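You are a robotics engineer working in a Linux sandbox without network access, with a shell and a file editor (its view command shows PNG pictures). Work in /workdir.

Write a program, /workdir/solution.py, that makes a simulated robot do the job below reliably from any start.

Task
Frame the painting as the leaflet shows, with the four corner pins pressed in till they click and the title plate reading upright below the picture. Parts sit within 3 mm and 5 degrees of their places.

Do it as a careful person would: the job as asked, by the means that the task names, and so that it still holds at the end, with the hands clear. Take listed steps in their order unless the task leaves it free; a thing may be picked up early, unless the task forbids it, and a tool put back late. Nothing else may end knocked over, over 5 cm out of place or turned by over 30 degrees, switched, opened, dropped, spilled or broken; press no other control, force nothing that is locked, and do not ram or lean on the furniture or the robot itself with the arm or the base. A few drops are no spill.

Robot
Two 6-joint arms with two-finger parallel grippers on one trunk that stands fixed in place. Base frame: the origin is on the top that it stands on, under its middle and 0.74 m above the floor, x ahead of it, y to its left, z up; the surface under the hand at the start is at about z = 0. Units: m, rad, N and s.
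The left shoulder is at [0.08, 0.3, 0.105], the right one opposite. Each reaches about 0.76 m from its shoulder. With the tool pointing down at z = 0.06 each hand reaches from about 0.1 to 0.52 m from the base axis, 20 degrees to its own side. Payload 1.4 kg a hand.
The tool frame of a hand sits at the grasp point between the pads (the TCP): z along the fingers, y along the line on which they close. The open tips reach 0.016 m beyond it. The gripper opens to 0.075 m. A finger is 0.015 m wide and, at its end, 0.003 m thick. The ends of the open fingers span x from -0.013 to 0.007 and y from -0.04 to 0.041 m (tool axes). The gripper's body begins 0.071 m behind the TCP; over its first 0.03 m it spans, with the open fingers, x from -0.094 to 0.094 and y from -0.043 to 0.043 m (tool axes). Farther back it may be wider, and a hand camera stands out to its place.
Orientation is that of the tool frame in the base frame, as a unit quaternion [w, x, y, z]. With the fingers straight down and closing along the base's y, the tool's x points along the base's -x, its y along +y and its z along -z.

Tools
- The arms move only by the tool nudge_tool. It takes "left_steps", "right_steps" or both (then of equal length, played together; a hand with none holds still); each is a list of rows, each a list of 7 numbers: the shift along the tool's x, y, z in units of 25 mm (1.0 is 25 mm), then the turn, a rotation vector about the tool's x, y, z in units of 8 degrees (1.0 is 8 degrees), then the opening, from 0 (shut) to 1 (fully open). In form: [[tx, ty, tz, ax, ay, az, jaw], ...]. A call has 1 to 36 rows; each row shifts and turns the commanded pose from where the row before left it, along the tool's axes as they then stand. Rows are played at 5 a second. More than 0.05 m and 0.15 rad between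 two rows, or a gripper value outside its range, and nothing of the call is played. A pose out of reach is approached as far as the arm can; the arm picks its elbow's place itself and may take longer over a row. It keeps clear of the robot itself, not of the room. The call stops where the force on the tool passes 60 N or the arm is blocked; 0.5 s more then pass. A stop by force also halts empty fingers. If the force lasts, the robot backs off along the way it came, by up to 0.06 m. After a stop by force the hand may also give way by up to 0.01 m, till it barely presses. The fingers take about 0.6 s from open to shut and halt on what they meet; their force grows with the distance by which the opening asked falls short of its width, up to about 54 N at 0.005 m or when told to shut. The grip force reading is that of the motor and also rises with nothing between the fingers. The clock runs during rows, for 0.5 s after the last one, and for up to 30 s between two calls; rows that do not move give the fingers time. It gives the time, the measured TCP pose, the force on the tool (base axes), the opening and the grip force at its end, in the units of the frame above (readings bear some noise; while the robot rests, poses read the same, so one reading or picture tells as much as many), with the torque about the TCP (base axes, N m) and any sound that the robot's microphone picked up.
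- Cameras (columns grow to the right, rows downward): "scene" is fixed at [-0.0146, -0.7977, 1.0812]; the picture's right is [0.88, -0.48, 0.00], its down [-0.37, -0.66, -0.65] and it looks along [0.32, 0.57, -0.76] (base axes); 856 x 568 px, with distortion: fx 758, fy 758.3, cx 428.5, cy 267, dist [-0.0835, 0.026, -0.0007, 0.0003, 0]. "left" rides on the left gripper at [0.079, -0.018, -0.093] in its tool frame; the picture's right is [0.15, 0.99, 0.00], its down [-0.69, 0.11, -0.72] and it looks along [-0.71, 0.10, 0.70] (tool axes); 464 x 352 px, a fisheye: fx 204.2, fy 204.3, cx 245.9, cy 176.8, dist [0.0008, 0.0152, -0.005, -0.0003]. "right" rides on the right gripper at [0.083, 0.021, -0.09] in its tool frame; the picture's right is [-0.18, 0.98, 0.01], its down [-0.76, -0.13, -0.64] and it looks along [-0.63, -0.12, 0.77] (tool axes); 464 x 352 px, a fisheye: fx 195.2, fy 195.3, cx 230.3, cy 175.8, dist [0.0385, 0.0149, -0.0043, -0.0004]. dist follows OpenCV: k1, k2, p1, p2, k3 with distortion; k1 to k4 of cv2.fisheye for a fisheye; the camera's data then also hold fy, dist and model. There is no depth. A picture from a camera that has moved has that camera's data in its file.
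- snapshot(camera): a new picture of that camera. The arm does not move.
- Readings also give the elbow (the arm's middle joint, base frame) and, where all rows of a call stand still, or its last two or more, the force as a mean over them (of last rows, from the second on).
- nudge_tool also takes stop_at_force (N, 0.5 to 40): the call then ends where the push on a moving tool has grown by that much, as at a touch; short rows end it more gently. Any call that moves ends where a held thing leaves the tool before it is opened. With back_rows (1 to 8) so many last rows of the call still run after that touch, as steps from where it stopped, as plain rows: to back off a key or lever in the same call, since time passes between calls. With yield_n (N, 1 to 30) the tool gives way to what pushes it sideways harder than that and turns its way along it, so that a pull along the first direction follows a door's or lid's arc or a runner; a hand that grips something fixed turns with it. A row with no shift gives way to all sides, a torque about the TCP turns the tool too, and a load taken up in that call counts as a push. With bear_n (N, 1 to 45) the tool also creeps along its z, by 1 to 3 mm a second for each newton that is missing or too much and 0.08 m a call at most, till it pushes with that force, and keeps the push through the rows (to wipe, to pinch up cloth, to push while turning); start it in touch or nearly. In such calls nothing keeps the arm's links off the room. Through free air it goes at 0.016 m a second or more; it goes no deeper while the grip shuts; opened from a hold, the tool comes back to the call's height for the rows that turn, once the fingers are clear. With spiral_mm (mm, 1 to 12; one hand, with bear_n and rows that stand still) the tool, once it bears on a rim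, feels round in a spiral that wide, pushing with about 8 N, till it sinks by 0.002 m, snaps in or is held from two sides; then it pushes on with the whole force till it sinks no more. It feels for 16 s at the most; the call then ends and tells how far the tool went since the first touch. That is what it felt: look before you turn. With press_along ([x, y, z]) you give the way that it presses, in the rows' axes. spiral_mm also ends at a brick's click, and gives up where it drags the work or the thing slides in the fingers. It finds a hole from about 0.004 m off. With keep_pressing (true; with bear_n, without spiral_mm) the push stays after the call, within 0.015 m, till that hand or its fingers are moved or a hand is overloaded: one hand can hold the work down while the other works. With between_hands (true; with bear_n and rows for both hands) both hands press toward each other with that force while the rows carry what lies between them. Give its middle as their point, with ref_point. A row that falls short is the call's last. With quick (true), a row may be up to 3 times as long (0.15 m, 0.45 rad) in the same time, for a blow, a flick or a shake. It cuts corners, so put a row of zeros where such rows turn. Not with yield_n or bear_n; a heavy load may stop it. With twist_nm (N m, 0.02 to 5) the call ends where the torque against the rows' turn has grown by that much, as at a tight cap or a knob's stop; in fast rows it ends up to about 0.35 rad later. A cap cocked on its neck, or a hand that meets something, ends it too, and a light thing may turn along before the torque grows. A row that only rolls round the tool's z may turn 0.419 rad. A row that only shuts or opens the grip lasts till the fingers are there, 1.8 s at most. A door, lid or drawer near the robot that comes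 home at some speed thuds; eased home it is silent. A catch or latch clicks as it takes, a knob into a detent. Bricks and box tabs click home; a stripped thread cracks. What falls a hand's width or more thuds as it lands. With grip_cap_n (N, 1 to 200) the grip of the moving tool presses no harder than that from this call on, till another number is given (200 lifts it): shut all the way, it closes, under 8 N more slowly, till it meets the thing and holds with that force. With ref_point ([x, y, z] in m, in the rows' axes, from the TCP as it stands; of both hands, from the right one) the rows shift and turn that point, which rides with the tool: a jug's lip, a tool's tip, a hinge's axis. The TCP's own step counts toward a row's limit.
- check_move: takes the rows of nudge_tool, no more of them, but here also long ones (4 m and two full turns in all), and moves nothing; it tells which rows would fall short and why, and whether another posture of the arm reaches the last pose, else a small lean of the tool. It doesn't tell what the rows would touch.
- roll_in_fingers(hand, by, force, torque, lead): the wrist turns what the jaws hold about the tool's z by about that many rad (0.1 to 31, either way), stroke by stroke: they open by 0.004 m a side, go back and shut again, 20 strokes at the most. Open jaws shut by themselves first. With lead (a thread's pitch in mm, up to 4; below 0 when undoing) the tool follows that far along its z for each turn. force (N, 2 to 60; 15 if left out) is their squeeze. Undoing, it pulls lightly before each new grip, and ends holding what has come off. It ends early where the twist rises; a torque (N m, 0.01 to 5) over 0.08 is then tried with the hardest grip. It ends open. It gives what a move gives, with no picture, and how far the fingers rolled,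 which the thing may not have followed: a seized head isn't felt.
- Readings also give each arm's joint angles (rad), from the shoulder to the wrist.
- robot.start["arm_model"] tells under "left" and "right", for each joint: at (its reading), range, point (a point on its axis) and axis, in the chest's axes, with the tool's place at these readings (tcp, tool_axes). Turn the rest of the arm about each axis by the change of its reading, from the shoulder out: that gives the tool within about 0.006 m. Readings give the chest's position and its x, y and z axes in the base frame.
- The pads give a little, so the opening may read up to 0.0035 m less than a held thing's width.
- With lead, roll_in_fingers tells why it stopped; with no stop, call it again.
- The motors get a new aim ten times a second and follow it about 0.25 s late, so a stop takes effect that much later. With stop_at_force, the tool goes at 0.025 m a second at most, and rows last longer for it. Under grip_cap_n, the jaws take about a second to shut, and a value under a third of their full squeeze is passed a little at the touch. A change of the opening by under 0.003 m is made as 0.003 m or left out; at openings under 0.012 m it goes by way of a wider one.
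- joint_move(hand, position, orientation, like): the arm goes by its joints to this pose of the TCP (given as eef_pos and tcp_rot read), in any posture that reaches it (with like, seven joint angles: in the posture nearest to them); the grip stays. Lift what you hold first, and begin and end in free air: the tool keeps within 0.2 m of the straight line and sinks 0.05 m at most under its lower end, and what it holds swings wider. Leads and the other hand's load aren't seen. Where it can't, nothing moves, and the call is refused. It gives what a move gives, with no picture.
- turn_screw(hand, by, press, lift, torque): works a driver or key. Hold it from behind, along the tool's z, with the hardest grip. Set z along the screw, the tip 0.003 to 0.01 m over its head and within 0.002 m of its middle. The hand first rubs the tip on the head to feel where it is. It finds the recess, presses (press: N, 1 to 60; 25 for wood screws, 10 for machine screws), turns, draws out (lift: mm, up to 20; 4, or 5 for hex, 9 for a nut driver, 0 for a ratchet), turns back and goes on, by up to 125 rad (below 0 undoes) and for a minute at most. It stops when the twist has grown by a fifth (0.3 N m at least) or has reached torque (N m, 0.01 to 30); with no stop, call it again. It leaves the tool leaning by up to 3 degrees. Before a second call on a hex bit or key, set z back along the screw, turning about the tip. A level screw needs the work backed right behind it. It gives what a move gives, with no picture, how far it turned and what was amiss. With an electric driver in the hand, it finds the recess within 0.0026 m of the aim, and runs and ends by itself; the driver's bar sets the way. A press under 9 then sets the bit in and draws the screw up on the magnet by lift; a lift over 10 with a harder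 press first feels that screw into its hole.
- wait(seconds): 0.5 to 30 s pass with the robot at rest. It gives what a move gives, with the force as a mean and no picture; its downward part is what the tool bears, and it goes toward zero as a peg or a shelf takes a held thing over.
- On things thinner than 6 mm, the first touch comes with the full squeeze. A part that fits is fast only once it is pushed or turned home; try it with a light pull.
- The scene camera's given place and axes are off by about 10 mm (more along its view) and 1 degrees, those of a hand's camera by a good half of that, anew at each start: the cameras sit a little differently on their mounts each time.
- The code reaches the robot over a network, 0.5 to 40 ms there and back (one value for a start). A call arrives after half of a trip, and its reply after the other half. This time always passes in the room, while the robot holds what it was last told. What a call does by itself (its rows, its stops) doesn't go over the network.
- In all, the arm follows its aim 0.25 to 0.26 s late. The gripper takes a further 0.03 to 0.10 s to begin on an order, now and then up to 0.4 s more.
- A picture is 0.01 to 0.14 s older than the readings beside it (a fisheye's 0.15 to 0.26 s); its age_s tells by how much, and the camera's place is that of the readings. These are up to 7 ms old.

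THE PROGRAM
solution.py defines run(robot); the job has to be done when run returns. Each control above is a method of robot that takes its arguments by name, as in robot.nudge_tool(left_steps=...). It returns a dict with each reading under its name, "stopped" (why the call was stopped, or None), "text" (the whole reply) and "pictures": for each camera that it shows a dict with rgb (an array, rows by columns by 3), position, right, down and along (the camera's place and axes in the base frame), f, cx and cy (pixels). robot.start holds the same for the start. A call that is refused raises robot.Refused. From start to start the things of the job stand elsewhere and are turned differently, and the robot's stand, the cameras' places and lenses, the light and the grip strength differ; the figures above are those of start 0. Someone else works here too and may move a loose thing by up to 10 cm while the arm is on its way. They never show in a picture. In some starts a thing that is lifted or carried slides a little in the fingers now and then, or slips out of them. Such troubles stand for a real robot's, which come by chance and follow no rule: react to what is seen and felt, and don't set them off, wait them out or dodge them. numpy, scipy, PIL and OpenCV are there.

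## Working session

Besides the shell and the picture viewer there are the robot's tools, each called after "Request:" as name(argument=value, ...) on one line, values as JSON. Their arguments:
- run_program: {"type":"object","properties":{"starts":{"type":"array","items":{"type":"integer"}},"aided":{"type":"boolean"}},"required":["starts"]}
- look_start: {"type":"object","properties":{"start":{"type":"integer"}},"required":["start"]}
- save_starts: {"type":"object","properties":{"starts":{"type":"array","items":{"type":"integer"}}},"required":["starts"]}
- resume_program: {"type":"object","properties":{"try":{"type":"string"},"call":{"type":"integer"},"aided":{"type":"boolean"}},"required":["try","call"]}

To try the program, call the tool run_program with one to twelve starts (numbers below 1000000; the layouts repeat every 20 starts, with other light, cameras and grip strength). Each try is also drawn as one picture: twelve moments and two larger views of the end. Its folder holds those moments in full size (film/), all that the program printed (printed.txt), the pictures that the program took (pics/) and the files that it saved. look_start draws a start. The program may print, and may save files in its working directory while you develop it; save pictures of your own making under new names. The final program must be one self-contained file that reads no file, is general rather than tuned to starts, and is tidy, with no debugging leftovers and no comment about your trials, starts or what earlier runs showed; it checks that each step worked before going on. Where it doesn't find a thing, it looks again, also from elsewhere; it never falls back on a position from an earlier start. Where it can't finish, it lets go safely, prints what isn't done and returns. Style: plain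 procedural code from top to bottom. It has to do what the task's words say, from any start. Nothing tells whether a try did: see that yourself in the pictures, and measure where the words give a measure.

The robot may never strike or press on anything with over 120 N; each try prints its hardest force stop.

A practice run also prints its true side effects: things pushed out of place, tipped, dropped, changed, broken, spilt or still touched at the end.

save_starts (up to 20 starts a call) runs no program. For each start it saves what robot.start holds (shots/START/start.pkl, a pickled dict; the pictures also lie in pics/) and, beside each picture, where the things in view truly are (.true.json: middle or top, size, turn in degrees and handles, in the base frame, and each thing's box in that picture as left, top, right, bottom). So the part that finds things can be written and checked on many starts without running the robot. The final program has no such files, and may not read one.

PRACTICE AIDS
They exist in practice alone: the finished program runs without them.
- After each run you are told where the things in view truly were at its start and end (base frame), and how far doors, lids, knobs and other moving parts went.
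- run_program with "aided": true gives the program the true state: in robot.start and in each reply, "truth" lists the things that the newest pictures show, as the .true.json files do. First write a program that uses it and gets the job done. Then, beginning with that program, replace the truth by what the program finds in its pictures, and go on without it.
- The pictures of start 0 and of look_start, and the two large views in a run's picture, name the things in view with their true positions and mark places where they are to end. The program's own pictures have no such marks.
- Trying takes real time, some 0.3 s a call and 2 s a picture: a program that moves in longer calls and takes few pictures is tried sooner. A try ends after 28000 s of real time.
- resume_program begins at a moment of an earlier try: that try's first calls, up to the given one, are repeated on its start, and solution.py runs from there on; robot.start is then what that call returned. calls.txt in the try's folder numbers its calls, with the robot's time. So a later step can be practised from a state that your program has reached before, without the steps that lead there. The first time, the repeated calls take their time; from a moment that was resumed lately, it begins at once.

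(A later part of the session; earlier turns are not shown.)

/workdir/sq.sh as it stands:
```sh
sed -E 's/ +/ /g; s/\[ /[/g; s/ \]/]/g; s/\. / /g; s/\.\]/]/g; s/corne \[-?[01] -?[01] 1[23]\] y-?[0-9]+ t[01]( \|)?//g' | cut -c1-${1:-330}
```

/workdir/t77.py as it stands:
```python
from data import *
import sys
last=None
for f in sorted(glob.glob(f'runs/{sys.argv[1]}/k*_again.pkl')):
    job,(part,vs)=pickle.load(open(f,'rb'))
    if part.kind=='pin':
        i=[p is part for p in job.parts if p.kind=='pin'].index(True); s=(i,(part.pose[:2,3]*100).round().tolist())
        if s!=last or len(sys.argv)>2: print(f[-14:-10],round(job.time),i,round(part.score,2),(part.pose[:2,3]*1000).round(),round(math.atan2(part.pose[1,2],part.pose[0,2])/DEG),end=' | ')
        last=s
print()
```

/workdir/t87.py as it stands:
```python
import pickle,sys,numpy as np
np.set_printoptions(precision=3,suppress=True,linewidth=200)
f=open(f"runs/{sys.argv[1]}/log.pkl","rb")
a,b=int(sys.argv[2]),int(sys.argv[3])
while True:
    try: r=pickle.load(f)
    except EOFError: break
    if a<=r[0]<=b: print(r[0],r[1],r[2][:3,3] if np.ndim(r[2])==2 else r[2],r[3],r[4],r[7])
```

```bash
cd /workdir; cat > sh.sh <<'E'
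sed -E 's/title plate/pl/; s/corner pin/pin/; s/ down .* opening/ opening/; s/(score [0-9.]+) .*cost/\1 cost/; s/(opening [0-9.]+ [0-9.]+).*/\1/; s/real.*//; s/(poke [a-z]+).*/\1/; s/(in hand [0-9.-]+).*/\1/; /^ *(view|dip|press|seat|felt)/d; /^ *$/d' | bash sq.sh ${1:-110} | tr '\n' ';' | sed 's/=== MARK/\n/g'; echo
E
bash sh.sh < runs/072_start309/out.txt | cut -c1-2500 | head -14; python3 t77.py 072_start309 | head -50 | cut -c1-220
```

```text
calibrated 20 0.9894 [0.5 0.7 0.5 0.5 0.5 0.6] [True, True];
 calibrate call 45 t 92.1 ;
 survey call 69 t 165.5 ;clear pin [0.172 -0.116 -0.001] True 1.3 6.4;take pin right score 0.77 cost 6.4 [-0 -0 -1]; opening 0.0157 0.016; in hand 0.86; creep [0.1 -0.2 -0.2] 4.5 2;clear pin [0.396 0.2 -0.005] False 3.5 7.8;take pin right score 0.84 cost 7.8 [0.11 -0.58 -0.81]; opening 0.0157 0.016; in hand 0.78; creep [-0.3 0.5 0.3] 4.6 6;
 tidy_up call 130 t 321.7 ;drilled [2.0, 0.03];
 sort_long_rails call 135 t 332.0 ;plan long rail [-0.229 -0.007 -0.009] (5.7, True);take long rail left score 0.82 cost 5.7 [0.45 -0.02 -0.89]; opening 0.0229 0.0237; in hand 0.66; see long rail True [[1.5, -0.7, -0.2], [1.5, -0.2, -0.1]];plan long rail [-0.319 -0.016 -0.009] (3.0, True);take long rail left score 0.82 cost 3.0 [-0 0 -1]; opening 0.0229 0.0237; in hand 0.81; see long rail True [[-1.7, 0.9, -0.3], [-1.7, -0.3, -0.2]]; poke left; see long rail True [[0.9, 0.8, -0.2], [0.9, 0.1, -0.2]];plan short rail [0.215 -0.001 -0.009] (3.9, True);take short rail right score 0.82 cost 3.9 [0.16 -0.01 -0.99]; opening 0.0229 0.0237; in hand 0.69; poke right; see short rail True [[3.3, 0.7, -0.8], [3.0, 0.7, -0.4]];plan short rail [0.327 0.097 -0.009] (7.6, True);take short rail right score 0.83 cost 7.6 [0.45 0.01 -0.89]; opening 0.0229 0.0237; in hand 0.75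; poke left; see short rail True [[0.6, 1.2, -0.7], [-0.4, 1.2, -0.8]];
 build_frame call 365 t 828.5 ;plan pin [0.48 -0.12 -0.005] (9.7, True);take pin right score 0.84 cost 9.7 [0.37 -0.6 -0.71]; opening 0.0155 0.016; in hand 0.8;[-0.5 -0.8 -9.5]16[-0.9 -1.2 -11.2]23;
 set_pin call 438 t 994.9 ;plan pin [-0.053 -0.211 -0.005] (9.6, False);take pin left score 0.91 cost 9.6 [-0.11 0.11 -0.99]; opening 0.0155 0.016; in hand 0.84; creep [-0.2 0.1 -0.3] 4.4 7;plan pin [-0.108 -0.213 -0.005] (7.0, True); not at its place pin -1.37; creep [-0.4 -0.7 -0.1] 7.6 108;take pin left score 0.88 cost 7.0 [-0.52 -0.27 -0.81]; creep [-0.1 0 0.1] 4.3 6;plan pin [-0.028 -0.277 -0.005] (15.2, False);take pin left score 0.91 cost 15.2 [-0.35 -0.36 -0.87]; opening 0.0 0.0051;plan pin [0.346 -0.121 -0.001] (11.0, False);take pin right score 0.78 cost 11.0 [-0 -0 -1]; opening 0.0157 0.016; in hand 0.86; creep [0 -0 -0.1] 4.4 5;plan pin [-0.057 -0.194 -0.005] (6.1, True);take pin left score 0.86 cost 6.1 [-0.26 -0.53 -0.81]; opening 0.0155 0.016; in hand 0.78;[-0.1 -1.7 -14.7]16[-1.1 -1.6 -16]22;
 set_pin call 590 t 1344.0 ; creep [0.2 -0.2 -0] 4.8 18;clear pin [-0.015 -0.29 -0.005] True [] None;plan pin [0.398 0.02 -0.001] (11.8, False);take pin right score 0.84 cost 11.8 [0.13 0.49 -0.86]; opening 0.0241 0.016;plan pin [0.398 0.02 -0.001] (13.9, False);take pin right score 0.78 cost 13.9 [-0.04 0.15 -0.99]; opening 0.0047 0.0051; in hand 0.85; creep [-0 0 -0] 4.5 4;plan pin [0.55 -0.105 -0.005] (6.0, True);take pin right score 0.9 cost 6.0 [-0.16 -0.57 -0.81]; opening 0.0158 0.016; in hand 0.83;[0 -0.6 -10.9]15[0.3 -1 -11.5]24;
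 set_pin call 703 t 1593.4 ;plan pin [-0.016 -0.29 -0.005] None;TROUBLE the pin lies where no hand can get at it;
 set_pin call 706 t 1607.3 ;plan pin [-0.015 -0.289 -0.005] None;TROUBLE the pin lies where no hand can get at it;
 set_pin call 708 t 1620.0 ;plan pin [-0.017 -0.292 -0.005] None;TROUBLE the pin lies where no hand can get at it;
 set_pin call 710 t 1634.3 ;plan pin [-0.017 -0.292 -0.005] None;TROUBLE the pin lies where no hand can get at it;
 set_pin call 712 t 1648.5 ;plan pin [-0.016 -0.29 -0.005] None;TROUBLE the pin lies where no hand can get at it;
 set_pin call 714 t 1665.2 ;plan pin [-0.014 -0.289 -0.005] None;TROUBLE the pin lies where no hand can get at it;
k001 195 0 0.87 [ 564. -419.] 105 | k002 202 1 0.82 [ 233. -375.] 76 | k003 209 2 0.82 [ 379. -416.] 104 | k004 214 3 0.79 [ 259. -186.] 84 | k006 230 3 0.78 [ 257. -184.] 86 | k008 265 3 0.77 [171.  46.] -42 | k009 269 
```

```bash
cd /workdir && awk '/MARK set_pin call 1018/,/MARK set_pin call 1198/' runs/072_start303/out.txt | bash sh.sh | cut -c1-2500; python3 t87.py 072_start303 1045 1056;  python3 t87.py 072_start303 1194 1199
```

```text
 set_pin call 1018 t 2666.3 ;TROUBLE the right arm has no free way;
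 set_pin call 1051 t 2756.8 ;TROUBLE the right arm has no free way;
 set_pin call 1051 t 2756.8 ;TROUBLE the right arm has no free way;
 set_pin call 1051 t 2756.8 ;TROUBLE the right arm has no free way;
 set_pin call 1051 t 2756.8 ; not at its place pin 0.88; not at its place pin 0.36; creep [0.7 -0.8 -0.6] 8.4 454; not at its place pin 0.0; not at its place pin 0.35;plan pin [0.452 0.117 -0.004] (12.7, False);take pin right score 0.88 cost 12.7 [0 -0 -1]; opening 0.0143 0.0151; in hand 0.86; creep [5.5 10.1 -0] 4.7 15; creep [0.5 0.8 -0.1] 4.5 4;plan pin [-0.01 -0.162 -0.005] (12.4, False);take pin right score 0.89 cost 12.4 [0 0 -1]; opening 0.0143 0.0151; in hand 0.86; creep [0.1 0.3 -0.2] 4.4 0;plan pin [0.421 -0.047 -0.004] (11.4, False);take pin right score 0.88 cost 11.4 [0 -0 -1]; opening 0.0143 0.0151; ! 1198 {'heard': 'thud'} stopped in row 9 (right hand): the held thing left the tool; the commanded pose is n;TROUBLE the pin slipped out of the fingers;
 set_pin call 1198 t 3192.8 ;
1045 right [-1.377  0.024  1.313 -1.56  -0.119 -0.042] [-1.382  0.017  1.326 -1.575 -0.103 -0.047] [ 0.05  1.4  -1.32] ['find_all', 'look_round', 'go_and_look', 'follow']
1047 right [-1.727 -0.428  1.712 -1.485 -0.267 -0.728] [-1.728 -0.426  1.711 -1.489 -0.263 -0.717] [ 0.33 -0.53  0.46] ['find_all', 'look_round', 'go_and_look', 'follow']
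1050 right [ 2.06  -0.965  2.031 -1.638 -0.323  0.991] [ 2.047 -0.965  2.032 -1.636 -0.323  0.99 ] [-0.63 -1.13  1.56] ['find_all', 'look_round', 'go_and_look', 'follow']
1053 right [-0.424 -0.051  1.436 -1.612 -0.008  0.01 ] [-0.422 -0.061  1.446 -1.623 -0.01   0.019] [-1.3   1.26 -1.06] ['close_look', 'park', 'travel', 'follow']
1054 right [-0.335  0.299  1.463 -1.95  -0.053 -0.117] [-0.33   0.291  1.467 -1.941 -0.043 -0.112] [-0.23 -0.37  1.8 ] ['inspect', 'close_look', 'go_and_look', 'follow']
1056 right [ 0.032  0.619  1.135 -2.306 -0.389  1.083] [ 0.03   0.618  1.137 -2.301 -0.382  1.072] [-0.61 -0.04  1.84] ['inspect', 'close_look', 'go_and_look', 'follow']
1194 right [-0.151  0.118  1.914 -2.011 -0.018  2.035] [-0.152  0.117  1.907 -2.002 -0.003  2.03 ] [0.15 0.2  1.86] ['take', 'lower', 'steer', 'shift']
1195 right [-0.151  0.117  1.917 -2.013 -0.018  2.035] [-0.15   0.117  1.91  -2.004 -0.003  2.03 ] [0.72 0.33 1.2 ] ['take', 'lower', 'steer', 'shift']
1196 right [-0.151  0.117  1.917 -2.013 -0.018  2.035] [-0.152  0.117  1.91  -2.004 -0.003  2.032] [-1.56  0.7   1.22] ['set_pin', 'fetch', 'take', 'set_jaw']
1197 right [-0.152  0.061  1.801 -1.839 -0.003  2.032] [-0.148  0.065  1.804 -1.843 -0.003  2.03 ] [-0.18 -0.3  -2.5 ] ['set_pin', 'fetch', 'take', 'rise']
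1198 right [ 0.002 -0.066  1.528 -1.756 -0.091  1.361] [ 0.002 -0.066  1.528 -1.756 -0.091  1.361] [-0.9 -1.1 -1.2] ['lay_down', 'hover', 'travel', 'follow']
1199 right [ 1.104  0.562  1.091 -1.5    0.135  0.245] [ 1.105  0.55   1.107 -1.512  0.126  0.255] [-2.12 -4.56 -1.26] ['inspect', 'close_look', 'go_and_look', 'follow']
```

```bash
cd /workdir && cat t72.py t84.py; awk '/MARK set_pin call 1198/,/MARK set_pin call 1431/' runs/072_start303/out.txt | bash sh.sh | cut -c1-1500; python3 t87.py 072_start303 1198 1262 | sed -E 's/\] \[.*\] \[.*\] \[/] [/' | cut -c1-150 | grep -v set_jaw; ls runs/072_start303/pics | head -5; ls runs/072_start303/pics | wc -l; grep -E "^(1198|12[0-6]0) " runs/072_start303/calls.txt
```

```text
from data import *
import sys
rows=[]
for f in sys.argv[1:]:
    job,part,vs=K(f)
    for v in vs[:2]:
        Kk=1.5
        im=cv2.resize(v.picture['rgb'],None,fx=Kk,fy=Kk,interpolation=cv2.INTER_CUBIC);im=np.uint8(255*(im/255)**.7)[...,::-1].copy()
        for p in job.parts:
            if p.pose is not None:
                q=pixels(v,p.pose[:3,3])
                if np.isfinite(q).all() and abs(q).max()<2000: cv2.circle(im,np.int32(np.round((q+.5)*Kk-.5)),8,(0,255,0),1)
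        cv2.putText(im,f[-22:-4],(5,15),0,.5,(0,0,255),1); rows.append(im)
cv2.imwrite('v/a.png',np.vstack([np.hstack((rows[i:i+2]+[rows[0]*0]*2)[:2]) for i in range(0,len(rows),2)]))
from data import *
import sys
run=sys.argv[1]; c=np.array([float(sys.argv[2]),float(sys.argv[3]),0.]); half=float(sys.argv[4]); rows=[]
for f in sorted(glob.glob(f'runs/{run}/k*.pkl'))[int(sys.argv[5]):int(sys.argv[6])]:
    job,part,vs=K(f); c[2]=job.board[2,3]-.003
    for v in vs[:1]:
        if in_sight(v,c[None])[0] and from_above(v.pose[:3,3],c)>.33:
            im=plan_crop(v,flat(*c,-np.pi/2),half,n=170); cv2.putText(im,f"{f.split('/')[-1][1:4]} {job.time:.0f}",(3,12),0,.45,(0,0,255),1); rows.append(im)
cv2.imwrite('v/a.png',np.vstack([np.hstack((rows[i:i+8]+[rows[0]*0]*8)[:8]) for i in range(0,min(len(rows),24),8)]))

 set_pin call 1198 t 3192.8 ; creep [-0.1 -0.1 0.2] 4.5 2; creep [0.6 -0.7 -0] 4.8 7;plan pin [0.054 -0.201 -0.005] (7.5, True);take pin left score 0.88 cost 7.5 [-0.27 -0.52 -0.81]; opening 0.0143 0.0151; in hand 0.71;o[-1.1 -0.2 -10.1]12[-2 -0.1 -11.8]15;
 set_pin call 1317 t 3535.7 ; not at its place pin 0.3; not at its place pin 0.35;plan pin [0.42 0.008 -0.004] (7.5, True);take pin right score 0.86 cost 7.5 [-0.02 -0.59 -0.81]; opening 0.0143 0.0151; in hand 0.77;[0.4 0.1 -16.1]18[0.7 0.7 -18]24;
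 set_pin call 1431 t 3844.4 ;
1198 right [ 0.002 -0.066  1.528 -1.756 -0.091  1.361] ['lay_down', 'hover', 'travel', 'follow']
1199 right [ 1.104  0.562  1.091 -1.5    0.135  0.245] ['inspect', 'close_look', 'go_and_look', 'follow']
1203 right [-0.876  0.383  1.407 -1.489  0.718 -0.787] ['track_down', 'close_look', 'go_and_look', 'follow']
1205 right [-0.442  0.522  1.129 -1.812  0.187 -0.574] ['inspect', 'close_look', 'go_and_look', 'follow']
1207 right [-0.443  0.521  1.129 -1.81   0.189 -0.578] ['search_views', 'inspect', 'find_again', 'pause']
1209 right [-0.22  -0.426  1.674 -1.463  0.658 -0.961] ['find_all', 'look_round', 'go_and_look', 'follow']
1211 right [ 0.317  0.305  1.158 -1.883 -0.066 -0.286] ['find_all', 'look_round', 'go_and_look', 'follow']
1213 right [-0.193  0.266  1.131 -1.753  0.033 -0.733] ['find_all', 'look_round', 'go_and_look', 'follow']
1215 right [-0.357 -0.01   1.449 -1.633  0.287 -0.892] ['find_all', 'look_round', 'go_and_look', 'follow']
1217 right [ 0.121 -0.32   1.86  -1.683  0.341 -1.755] ['find_all', 'look_round', 'go_and_look', 'follow']
1219 right [-0.424 -0.051  1.436 -1.612 -0.008  0.01 ] ['close_look', 'park', 'travel', 'follow']
1220 right [-0.108  0.521  1.25  -1.842  0.9   -0.897] ['find_all', 'look_round', 'go_and_look', 'follow']
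1223 right [ 0.383  0.502  1.068 -1.931 -0.771  1.26 ] ['find_all', 'look_round', 'go_and_look', 'follow']
1225 right [-0.095  0.617  0.97  -2.139 -0.438  1.794] ['find_all', 'look_round', 'go_and_look', 'follow']
1228 right [-1.313  0.262  1.153 -1.621  0.441 -1.054] ['find_all', 'look_round', 'go_and_look', 'follow']
1230 right [-1.771 -0.079  1.414 -1.658  0.18  -0.735] ['find_all', 'look_round', 'go_and_look', 'follow']
1232 right [-1.038  0.02   1.864 -1.475 -0.426  0.758] ['find_all', 'look_round', 'go_and_look', 'follow']
1234 right [ 0.526 -0.066  1.612 -1.501  0.469  1.444] ['find_all', 'look_round', 'go_and_look', 'follow']
1236 right [-0.424 -0.051  1.436 -1.612 -0.008  0.01 ] ['close_look', 'park', 'travel', 'follow']
1237 right [ 0.107 -0.226  1.686 -1.532  0.507 -1.069] ['find_all', 'look_round', 'go_and_look', 'follow']
1239 right [ 0.472  0.596  0.7   -1.55  -0.582 -0.07 ] ['find_all', 'look_round', 'go_and_look', 'follow']
1241 right [-0.281  0.584  0.583 -1.526  0.092 -1.059] ['find_all', 'look_round', 'go_and_look', 'follow']
1243 right [-0.234  0.09   1.358 -1.469 -0.453  0.72 ] ['find_all', 'look_round', 'go_and_look', 'follow']
1245 right [-0.615  0.083  1.786 -1.61   0.633 -0.967] ['find_all', 'look_round', 'go_and_look', 'follow']
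1247 right [-0.424 -0.051  1.436 -1.612 -0.008  0.01 ] ['close_look', 'park', 'travel', 'follow']
1249 left [-1.076  0.391  1.294 -1.757 -0.117 -1.534] ['inspect', 'close_look', 'go_and_look', 'follow']
1251 left [-1.074  0.393  1.29  -1.754 -0.115 -1.531] ['search_views', 'inspect', 'find_again', 'pause']
1254 left [ 0.432 -0.035  1.423 -1.602 -0.023 -0.02 ] ['close_look', 'park', 'travel', 'follow']
1255 right [ 0.999  0.519  1.158 -1.583  0.607  0.518] ['inspect', 'close_look', 'go_and_look', 'follow']
1257 right [-0.424 -0.051  1.436 -1.612 -0.008  0.01 ] ['hover', 'park', 'travel', 'follow']
1258 left [-1.054  0.08   1.849 -2.282 -0.544 -0.909] ['take', 'hover', 'travel', 'follow']
1261 left [-1.055  0.107  1.884 -2.336 -0.56  -0.935] ['fetch', 'take', 'lower', 'glide']
1262 left [-1.054  0.126  1.918 -2.385 -0.557 -0.94 ] ['fetch', 'take', 'lower', 'glide']
000_left.json
000_left.png
000_right.json
000_right.png
000_scene.json
2160
1198 3192.8 s nudge_tool
1200 3199.0 s nudge_tool
1210 3224.8 s snapshot
1220 3255.3 s nudge_tool
1230 3282.9 s nudge_tool
1240 3333.5 s snapshot
1250 3370.2 s snapshot
1260 3420.4 s nudge_tool
```

```bash
cd /workdir && cat > t90.py <<'E'
import sys,glob,cv2,numpy as np
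run,a,b=sys.argv[1],int(sys.argv[2]),int(sys.argv[3]); n=0; ims=[]
for l in open(f"runs/{run}/calls.txt"):
    w=l.split()
    if w and w[-1]=="snapshot":
        n+=1
        if a<=int(w[0])<=b:
            im=cv2.imread(glob.glob(f"runs/{run}/pics/{n:03d}_*.png")[0]); im=np.uint8(255*(im/255)**.7)
            cv2.putText(im,f"{w[0]} {w[1]}",(3,14),0,.5,(0,0,255),1); ims.append(im)
W=4
cv2.imwrite('v/a.png',np.vstack([np.hstack((ims[i:i+W]+[ims[0]*0]*W)[:W]) for i in range(0,len(ims),W)]))
E
python3 t90.py 072_start303 1200 1236
```

```text
Traceback (most recent call last):
  File "/workdir/t90.py", line 8, in <module>
    im=cv2.imread(glob.glob(f"runs/{run}/pics/{n:03d}_*.png")[0]); im=np.uint8(255*(im/255)**.7)
                  ~~~~~~~~~~~~~~~~~~~~~~~~~~~~~~~~~~~~~~~~~~~^^^
IndexError: list index out of range
```

View /workdir/v/a.png

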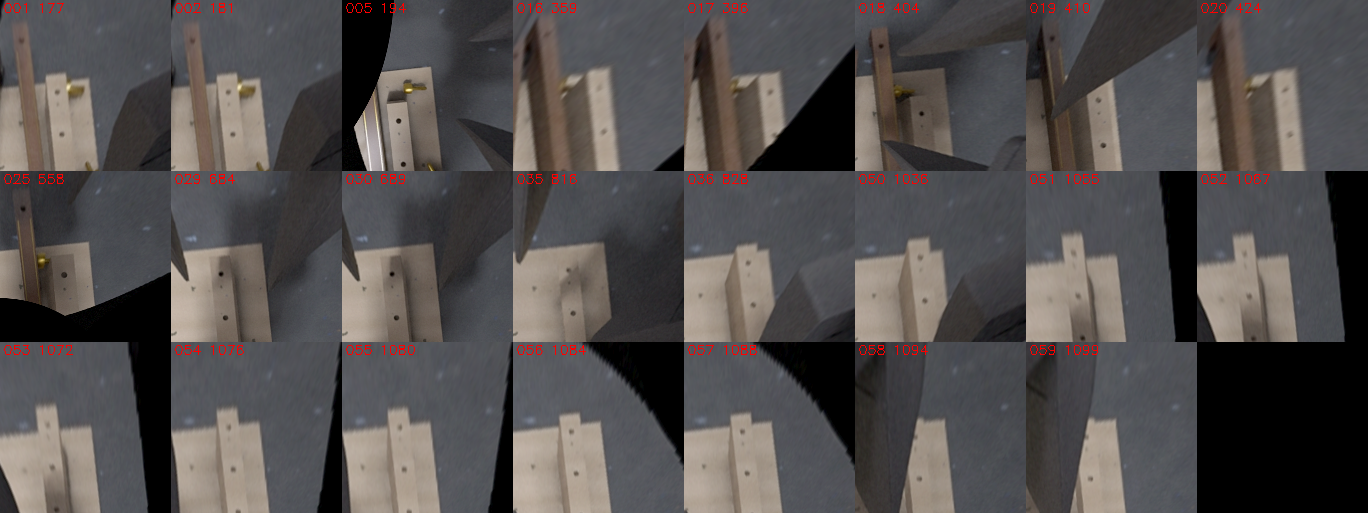

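```bash
cd /workdir && ls && wc -l src/*.py && cat t90.py && ls runs/072_start303/pics | head -8 && ls runs/072_start303/pics | tail -4
```

```text
__pycache__
build.sh
cal.py
crop.py
data.py
dev.py
dips.py
e.py
e1.py
e10.py
e11.py
e12.py
e13.py
e2.py
e3.py
e4.py
e5.py
e6.py
e7.py
e8.py
e9.py
ed.py
ex
final.py
geo.py
inhand.pkl
kin.pkl
lib.py
lint.py
o1.txt
o2.txt
par.sh
pics
runs
sh.sh
shots
solution.py
sq.sh
src
src_051
src_055
src_061
src_067
src_070
src_072
st.sh
start0
t1.py
t10.py
t11.py
t12.py
t13.py
t14.py
t15.py
t16.py
t17.py
t18.py
t2.py
t20.py
t21.py
t21b.py
t22.py
t23.py
t24.py
t25.py
t26.py
t27.py
t28.py
t29.py
t3.py
t30.py
t31.py
t32.py
t33.py
t34.py
t35.py
t36.py
t37.py
t38.py
t39.py
t4.py
t40.py
t41.py
t42.py
t43.py
t44.py
t45.py
t46.py
t47.py
t48.py
t49.py
t5.py
t50.py
t51.py
t52.py
t53.py
t54.py
t55.py
t56.py
t57.py
t58.py
t59.py
t6.py
t60.py
t61.py
t62.py
t63.py
t64.py
t65.py
t66.py
t67.py
t7.py
t70.py
t71.py
t72.py
t73.py
t74.py
t75.py
t76.py
t77.py
t78.py
t79.py
t8.py
t80.py
t81.py
t82.py
t83.py
t84.py
t85.py
t86.py
t87.py
t88.py
t89.py
t9.py
t90.py
trk.py
v
vw.py
    40 src/00_head.py
   172 src/10_geometry.py
   110 src/20_room.py
   177 src/30_motion.py
   256 src/40_vision.py
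   148 src/50_painting.py
   134 src/55_calibrate.py
   152 src/58_parts.py
    93 src/59_holes.py
   172 src/60_survey.py
   197 src/62_looks.py
   197 src/70_grasps.py
   259 src/72_handling.py
   201 src/80_rails.py
   239 src/84_pins.py
    51 src/90_run.py
  2598 total
import sys,glob,cv2,numpy as np
run,a,b=sys.argv[1],int(sys.argv[2]),int(sys.argv[3]); n=0; ims=[]
for l in open(f"runs/{run}/calls.txt"):
    w=l.split()
    if w and w[-1]=="snapshot":
        n+=1
        if a<=int(w[0])<=b:
            im=cv2.imread(glob.glob(f"runs/{run}/pics/{n:03d}_*.png")[0]); im=np.uint8(255*(im/255)**.7)
            cv2.putText(im,f"{w[0]} {w[1]}",(3,14),0,.5,(0,0,255),1); ims.append(im)
W=4
cv2.imwrite('v/a.png',np.vstack([np.hstack((ims[i:i+W]+[ims[0]*0]*W)[:W]) for i in range(0,len(ims),W)]))
000_left.json
000_left.png
000_right.json
000_right.png
000_scene.json
000_scene.png
001_scene.json
001_scene.png
995_right.json
995_right.png
998_right.json
998_right.png
```

```bash
cd /workdir && cat src/00_head.py src/20_room.py src/30_motion.py
```

```text
"""Frame the painting: long rails, short rails, four corner pins, then the title plate."""
import math
from functools import lru_cache
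from itertools import product
from types import SimpleNamespace

import cv2
import numpy as np
from scipy.spatial.distance import cdist
from scipy.spatial.transform import Rotation

DEG = np.pi / 180
UP = np.array([0.0, 0.0, 1.0])
DOWN = np.diag([-1.0, 1.0, -1.0, 1.0])
FULL_OPENING = 0.075


# The kit's sizes at scale 1 (m); the scale is measured. Heights count from the top of the painting's mount.
KIT = [("long rail", "long", 2), ("short rail", "short", 2), ("title plate", "plate", 1), ("corner pin", "pin", 4)]
CANVAS = np.array([0.119, 0.089])
CANVAS_TOP = 0.0038
MOUNT = np.array([0.142, 0.112])
CORNER = np.array([0.132, 0.102])
BOARD = np.array([0.438, 0.164])
BOARD_TOP, TABLE_TOP = -0.009, -0.013
HOLE_RADIUS = 0.0035
SIGNS = [(-1, -1), (1, -1), (1, 1), (-1, 1)]
RAIL_HALF, RAIL_HEIGHT, NOTCH_HALF, OVERHANG, INLAY = 0.012, 0.018, 0.0125, 0.028, 0.0086
HEAD = [(0.0081, 0.0), (0.0081, 0.0098), (0.0063, 0.0129)]
SHAFT = [(0.0026, 0.0), (0.0026, -0.0212), (0.0015, -0.0224)]
PLATE, TITLE = np.array([0.035, 0.008, 0.008]), "FAR TREES"
PEG, PEG_PLACE, PEG_HOLE = [(0.0022, 0.0), (0.0022, -0.008), (0.0015, -0.009)], 0.024, 0.0027
FIXTURES = [((-0.142, -0.112, -0.02), (0.142, 0.112, 0.0)), ((-0.119, -0.089, -0.02), (0.119, 0.089, CANVAS_TOP)),
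            ((-0.424, -0.012, -0.02), (-0.35, 0.012, 0.005)), ((0.3585, -0.115, -0.02), (0.3875, 0.115, 0.02))]
HOLDER_HOLES = np.array([(0.373, y, 0.0195) for y in (-0.09, -0.03, 0.03, 0.09)])
# A finger's sections: distance behind the tip, near and far edge along the hand's x, thickness.
FINGERTIP_AS_SEEN = [(0.001, 0.0062, -0.0047, 0.0026), (0.031, 0.007, -0.029, 0.0076)]
FINGER_SECTIONS = [(0.0, 0.005, -0.005, 0.003), (0.003, 0.007, -0.008, 0.003), (0.008, 0.007, -0.012, 0.005),
                   (0.014, 0.007, -0.017, 0.006), (0.022, 0.007, -0.023, 0.008), (0.034, 0.007, -0.033, 0.012),
                   (0.05, 0.007, -0.05, 0.019), (0.07, 0.007, -0.085, 0.025), (0.085, 0.007, -0.093, 0.025)]
# ---------------------------------------------------------------- keeping clear of things

def block(pose, low, high):
    """An obstacle: a box between two corners given in the pose's frame."""
    low, high = np.array(low, float), np.array(high, float)
    return inv(pose @ frame((low + high) / 2)), (high - low) / 2


def distance_to(obstacle, points):
    over = np.abs(put(obstacle[0], points)) - obstacle[1]
    return norm(np.maximum(over, 0)) + np.minimum(over.max(-1), 0)


def gap(balls, obstacles):
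    """The least room between balls (x, y, z, radius) and obstacles."""
    return min([(distance_to(o, balls[:, :3]) - balls[:, 3]).min() for o in obstacles], default=1.0)


def moved(pose, balls):
    return np.c_[put(pose, balls[:, :3]), balls[:, 3]]


@lru_cache
def hand_balls(opening):
    """Fingers and gripper body as balls in the hand's frame, whose origin lies between the fingertips."""
    balls = []
    for back, near, far, thick in FINGER_SECTIONS:
        for x, side in product(np.linspace(near - thick / 2, far + thick / 2, 4), (-1, 1)):
            balls.append([x, side * (opening + thick) / 2, -max(back, thick / 2, -1.1 * x), thick / 2])
    balls += [[x, y, -0.105, 0.014] for x in (-0.005, -0.043, -0.081) for y in (-0.03, 0.0, 0.03)]
    balls += [[-0.044, 0, -back, 0.032] for back in (0.13, 0.17)]
    return np.array(balls)


def hand_shape(arm, opening):
    camera = put(arm.mount, (0, 0, -0.016))
    stalk = np.linspace(camera, [-0.044, 0, -0.135], 5)[1:4]
    return np.vstack([hand_balls(round(opening, 3)), np.c_[stalk, [0.008] * 3], np.r_[camera, 0.017]])


def link_balls(arm, joints):
    shoulder, elbow, pitch, wrist = put(arm.stand, links_of(arm, joints + arm.offset))
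    motor = wrist + 0.045 * rot([0, 0, joints[0]]) @ rot([0, joints[1:4].sum(), 0])[:, 0]
    centres = np.vstack([np.linspace(shoulder, elbow, 6), np.linspace(elbow, pitch, 6)[1:], wrist, motor])
    return np.c_[centres, np.full(len(centres), 0.04)]


def leaflet(job):
    return block(job.site @ frame((0, 0.17, TABLE_TOP)) @ turn(x=-35 * DEG), (-0.211, 0, 0), (0.211, 0.025, 0.33))


def furniture(job):
    """What stands about and has to be given a wide berth: leaflet, walls, shelves, the robot's mast and the arms' feet."""
    things = [leaflet(job),
              block(flat(*job.site[:3, 3], -np.pi / 2), (-2, 0.37, -1), (2, 1, 1)),
              block(job.site, (-1, -0.3, -1), (-0.62, 1, 1)),
              block(frame(), (-1, -2, -1), (-0.11, 2, 1)),
              block(frame(), (-0.2, -0.085, -0.1), (0.085, 0.085, 0.9))]
    return things + [block(frame(arm.base), (-0.085, -0.075, -0.2), (0.077, 0.075, 0.02)) for arm in job.arms]


def fixtures(job):
    """The painting and the two holder blocks on the board."""
    return [block(pose, np.multiply(low, job.scale), np.multiply(high, job.scale))
            for pose, (low, high) in zip([job.painting] * 2 + [job.board] * 2, FIXTURES)]


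def floors(job):
    return [block(job.board, np.r_[-BOARD, -0.1] * job.scale, np.r_[BOARD, BOARD_TOP] * job.scale),
            block(job.board, (-2, -2, -0.5), (2, 2, TABLE_TOP * job.scale))]


def clutter(job, but=None):
    """Fixtures, a margin over the canvas, and all parts that lie somewhere."""
    lying = [part for part in job.parts if part is not but and part.pose is not None and part.grip is None]
    canvas = block(job.painting, np.r_[-CANVAS, 0] * job.scale, np.r_[CANVAS, CANVAS_TOP + 0.0018] * job.scale)
    return fixtures(job) + [canvas] + [block(part.pose, low * job.scale, high * job.scale)
                                       for part in lying for low, high in part.boxes]


def part_balls(job, part):
    """A part as balls in its own frame."""
    balls = []
    for low, high in part.boxes:
        radius = np.sort(high - low)[1] / 2
        inset = np.minimum(radius, (high - low) / 2)
        count = 2 + int(norm(high - low - 2 * inset) / max(radius, 0.006))
        balls += [[*centre, radius] for centre in np.linspace(low + inset, high - inset, count)]
    return np.array(balls) * job.scale


def other(job, arm):
    return job.arms[arm is job.arms[0]]


def elbow_room(job, arm, joints, opening, load=None, alone=False):
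    """The room that the arm and its load have from the furniture and from the robot itself."""
    shape = hand_shape(arm, opening) if load is None else np.vstack([hand_shape(arm, opening), load])
    hand, links = moved(hand_of(arm, joints), shape), link_balls(arm, joints)
    mate = other(job, arm)
    theirs = np.vstack([link_balls(mate, mate.joints), moved(hand_now(mate), hand_shape(mate, mate.jaw)[::-3])])
    mine = np.vstack([hand, links[4:]])
    apart = [(cdist(a[:, :3], b[:, :3]) - a[:, 3, None] - b[:, 3]).min() for a, b in ((mine, theirs), (hand, links[:6]))]
    return min(gap(mine, furniture(job)), 1.0 if alone else apart[0] - 0.015, apart[1] - 0.022)


def load_of(job, arm):
    return None if arm.held is None else moved(arm.held.grip, part_balls(job, arm.held))


# ---------------------------------------------------------------- moving

SETTLING_ROWS = 2
STIFFNESS = np.array([400, 400, 300, 13, 13, 13])  # N m / rad, of the joints


class Trouble(Exception):
    """A step did not work out."""


def hand_now(arm):
    return hand_of(arm, arm.joints)


def take_readings(job, reply):
    job.time = reply["time_s"]
    job.clicks += any(sound in str(reply.get("heard")) for sound in ("snap", "click"))
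    for arm in job.arms:
        arm.joints = arm.zero + arm.sense * np.array(reply[arm.name + "_joint angles"])[USED_JOINTS]
        arm.opening = reply[arm.name + "_opening"]
        arm.force = np.array(reply.get(arm.name + "_mean force", reply[arm.name + "_wrist_force"]))


def play(job, arm, path, jaw=None):
    """Command a list of postures, one a row, and let the arm come to rest. Returns the reply, with "cut" set if it ended early."""
    arm.jaw = min(max(arm.jaw if jaw is None else jaw, 0.0), FULL_OPENING)
    rows, aim = [], arm.aim
    for joints in [*path] + [path[-1]] * SETTLING_ROWS:
        goal = tool_of(arm, joints)
        way, spin = (goal - aim)[:3, 3], rotvec(inv(aim) @ goal)
        count = 1 + int(max(norm(way) / 0.045, norm(spin) / 0.14))
        for i in range(count):
            axes = aim[:3, :3] @ rot(spin * i / count)
            rows.append(np.r_[way @ axes / count / 0.025, spin / count / (8 * DEG), arm.jaw / FULL_OPENING].tolist())
        aim = goal
    for first in range(0, len(rows), 36):
        reply = job.robot.nudge_tool(**{arm.name + "_steps": rows[first:first + 36]})
        take_readings(job, reply)
        arm.aim = tool_of(arm, arm.joints)
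        arm.opening *= "left the tool" not in str(reply["stopped"])
        reply["cut"] = bool(reply["stopped"]) or "out of reach" in reply["text"]
        if reply["cut"]:
            return reply
    arm.aim = aim
    return reply


def lose(part):
    """Note that a part is no longer where it was, and keep the last place where it surely lay."""
    part.last = part.pose if part.last is None else part.last
    part.pose, part.seat, part.grip, part.creep = None, None, None, np.zeros(3)


def still_held(arm):
    part = arm.held
    if part is not None and arm.opening < 0.003:
        part.pose, arm.held = hand_now(arm) @ part.grip, None
        lose(part)
        raise Trouble(f"the {part.name} slipped out of the fingers")


def aimed(arm):
    return joints_of(arm, arm.aim)


def set_jaw(job, arm, opening):
    play(job, arm, [aimed(arm)], opening)


def pause(job, arm, seconds):
    play(job, arm, [aimed(arm)] * max(1, round(5 * seconds) - 5))


def line(arm, start, goal, step=0.012):
    """Postures along a straight line between two poses of the hand."""
    spin = rotvec(inv(start) @ goal)
    count = 1 + int(max(norm((goal - start)[:3, 3]), 0.15 * norm(spin)) / step)
    return [joints_for(arm, frame(start[:3, 3] * (1 - t) + goal[:3, 3] * t, start[:3, :3] @ rot(spin * t)))
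            for t in np.linspace(0, 1, count + 1)[1:]]


def glide(job, arm, goal, step=0.012):
    """Move the hand in a straight line from where it truly is, allowing for the lag by which it trails its command."""
    lag = aimed(arm) - arm.joints
    return play(job, arm, [joints + lag for joints in line(arm, hand_now(arm), goal, step)])


def shift(job, arm, by, step=0.012):
    """Move the hand's command by a vector without turning it."""
    start = hand_of(arm, aimed(arm))
    return play(job, arm, line(arm, start, frame(by) @ start, step))


def steer(job, arm, point, target, tolerance, tries):
    """Bring a point of the hand to a target in free air, by the readings. Tells whether it got there."""
    for attempt in range(tries + 1):
        miss = target - put(hand_now(arm), point)
        if norm(miss * [1, 1, 0.7]) < tolerance:
            return True
        if attempt == tries or arm.force[2] > 11:
            return False
        shift(job, arm, miss * (0.5 if attempt else 0.8), 0.006)


def swing(arm, start, goal, arch):
    """Postures eased from one to another, with the shoulder lifting the hand by an arch on the way."""
    a, b = tool_of(arm, start), tool_of(arm, goal)
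    turning = max(norm(rotvec(inv(a) @ b)), np.abs(goal - start).max(), 2 * arch)
    count = 2 + int(max(norm((a - b)[:3, 3]) / 0.028, turning / 0.09))
    t = (1 - np.cos(np.linspace(0, np.pi, count + 1)[1:, None])) / 2
    path = start + (goal - start) * t
    path[:, 1] -= arch * 2 * np.sqrt(t * (1 - t))[:, 0]
    return list(np.clip(path, arm.low + 0.02, arm.high - 0.02))


def is_free(job, arm, path):
    """Whether a path keeps a safe distance from everything; near its ends, as much as they do."""
    load, things = load_of(job, arm), clutter(job) + floors(job)
    opening = max(arm.jaw, arm.opening)
    shape = hand_shape(arm, opening) if load is None else np.vstack([hand_shape(arm, opening), load])

    def room(joints):
        return np.array([gap(moved(hand_of(arm, joints), shape), things), elbow_room(job, arm, joints, opening, load)])

    ends = [(joints, room(joints) - 0.004) for joints in (path[0], path[-1])]
    return all((room(joints) >= np.min([[0.025] * 2] + [had + 0.03 * np.abs(joints - end).max() for end, had in ends], axis=0)).all()
               for joints in path[2::4] + path[::4] + path[1::2])


def posture(arm, bearing, radius, height, lean=0.0, roll=0.0):
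    """Joints that put the fingertips at a bearing and radius from the arm's foot, leaning outward."""
    return joints_for(arm, flat(*arm.base[:2], height, bearing) @ frame((radius, 0, 0)) @ turn(y=-lean) @ turn(z=roll) @ DOWN)


def find_way(job, arm, goal):
    """A path through free air to a posture, or None."""
    start = aimed(arm)
    for attempt in range(400):
        stops = [start, goal]
        for share in ([], [0.5], [0.0, 1.0])[(attempt > 3) + (attempt > 50)]:
            near = start + (goal - start) * share
            via = posture(arm, near[0], *job.dice.uniform([0.25, 0.1, 0.1], [0.42, 0.18, 0.4]), near[5])
            stops.insert(-1, np.clip(via + job.dice.normal(size=6) * [0.25, 0, 0, 0, 0.2, 0.6], arm.low + 0.05, arm.high - 0.05))
        path = [joints for a, b in zip(stops, stops[1:]) for joints in swing(arm, a, b, 0.1 * (attempt % 4))]
        if is_free(job, arm, [start] + path):
            return path + [goal]
    return None


def follow(job, arm, path, jaw=None):
    """Go along a path. The fingers close on the way, or open at its end as far as there is room."""
    if path is None:
        raise Trouble(f"the {arm.name} arm has no free way")
    jaw = arm.jaw if jaw is None else jaw
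    reply = play(job, arm, path, min(jaw, arm.jaw))
    if reply["cut"]:
        still_held(arm)
        arm.snags.append(path[-1])
        play(job, arm, path[np.argmin(norm(path - arm.joints))::-1][1:] or path[:1])
        raise Trouble(f"the {arm.name} arm was held up: {reply['stopped'] or 'out of reach'}")
    # Rows are relative, so the tracked command would drift from the robot's if the readings did not pull it back.
    arm.aim = tool_of(arm, 0.7 * path[-1] + 0.3 * arm.joints)
    for opening in np.arange(jaw, arm.jaw + 0.003, -0.01):
        if elbow_room(job, arm, arm.joints, opening, alone=True) > 0:
            return set_jaw(job, arm, opening)


def travel(job, arm, goal, jaw=None):
    follow(job, arm, find_way(job, arm, goal), jaw)


def park(job, arm):
    goal = posture(arm, arm.side * 25 * DEG, 0.27, 0.16, 0.25)
    if np.abs(goal - arm.joints).max() > 0.05:
        travel(job, arm, goal)
```

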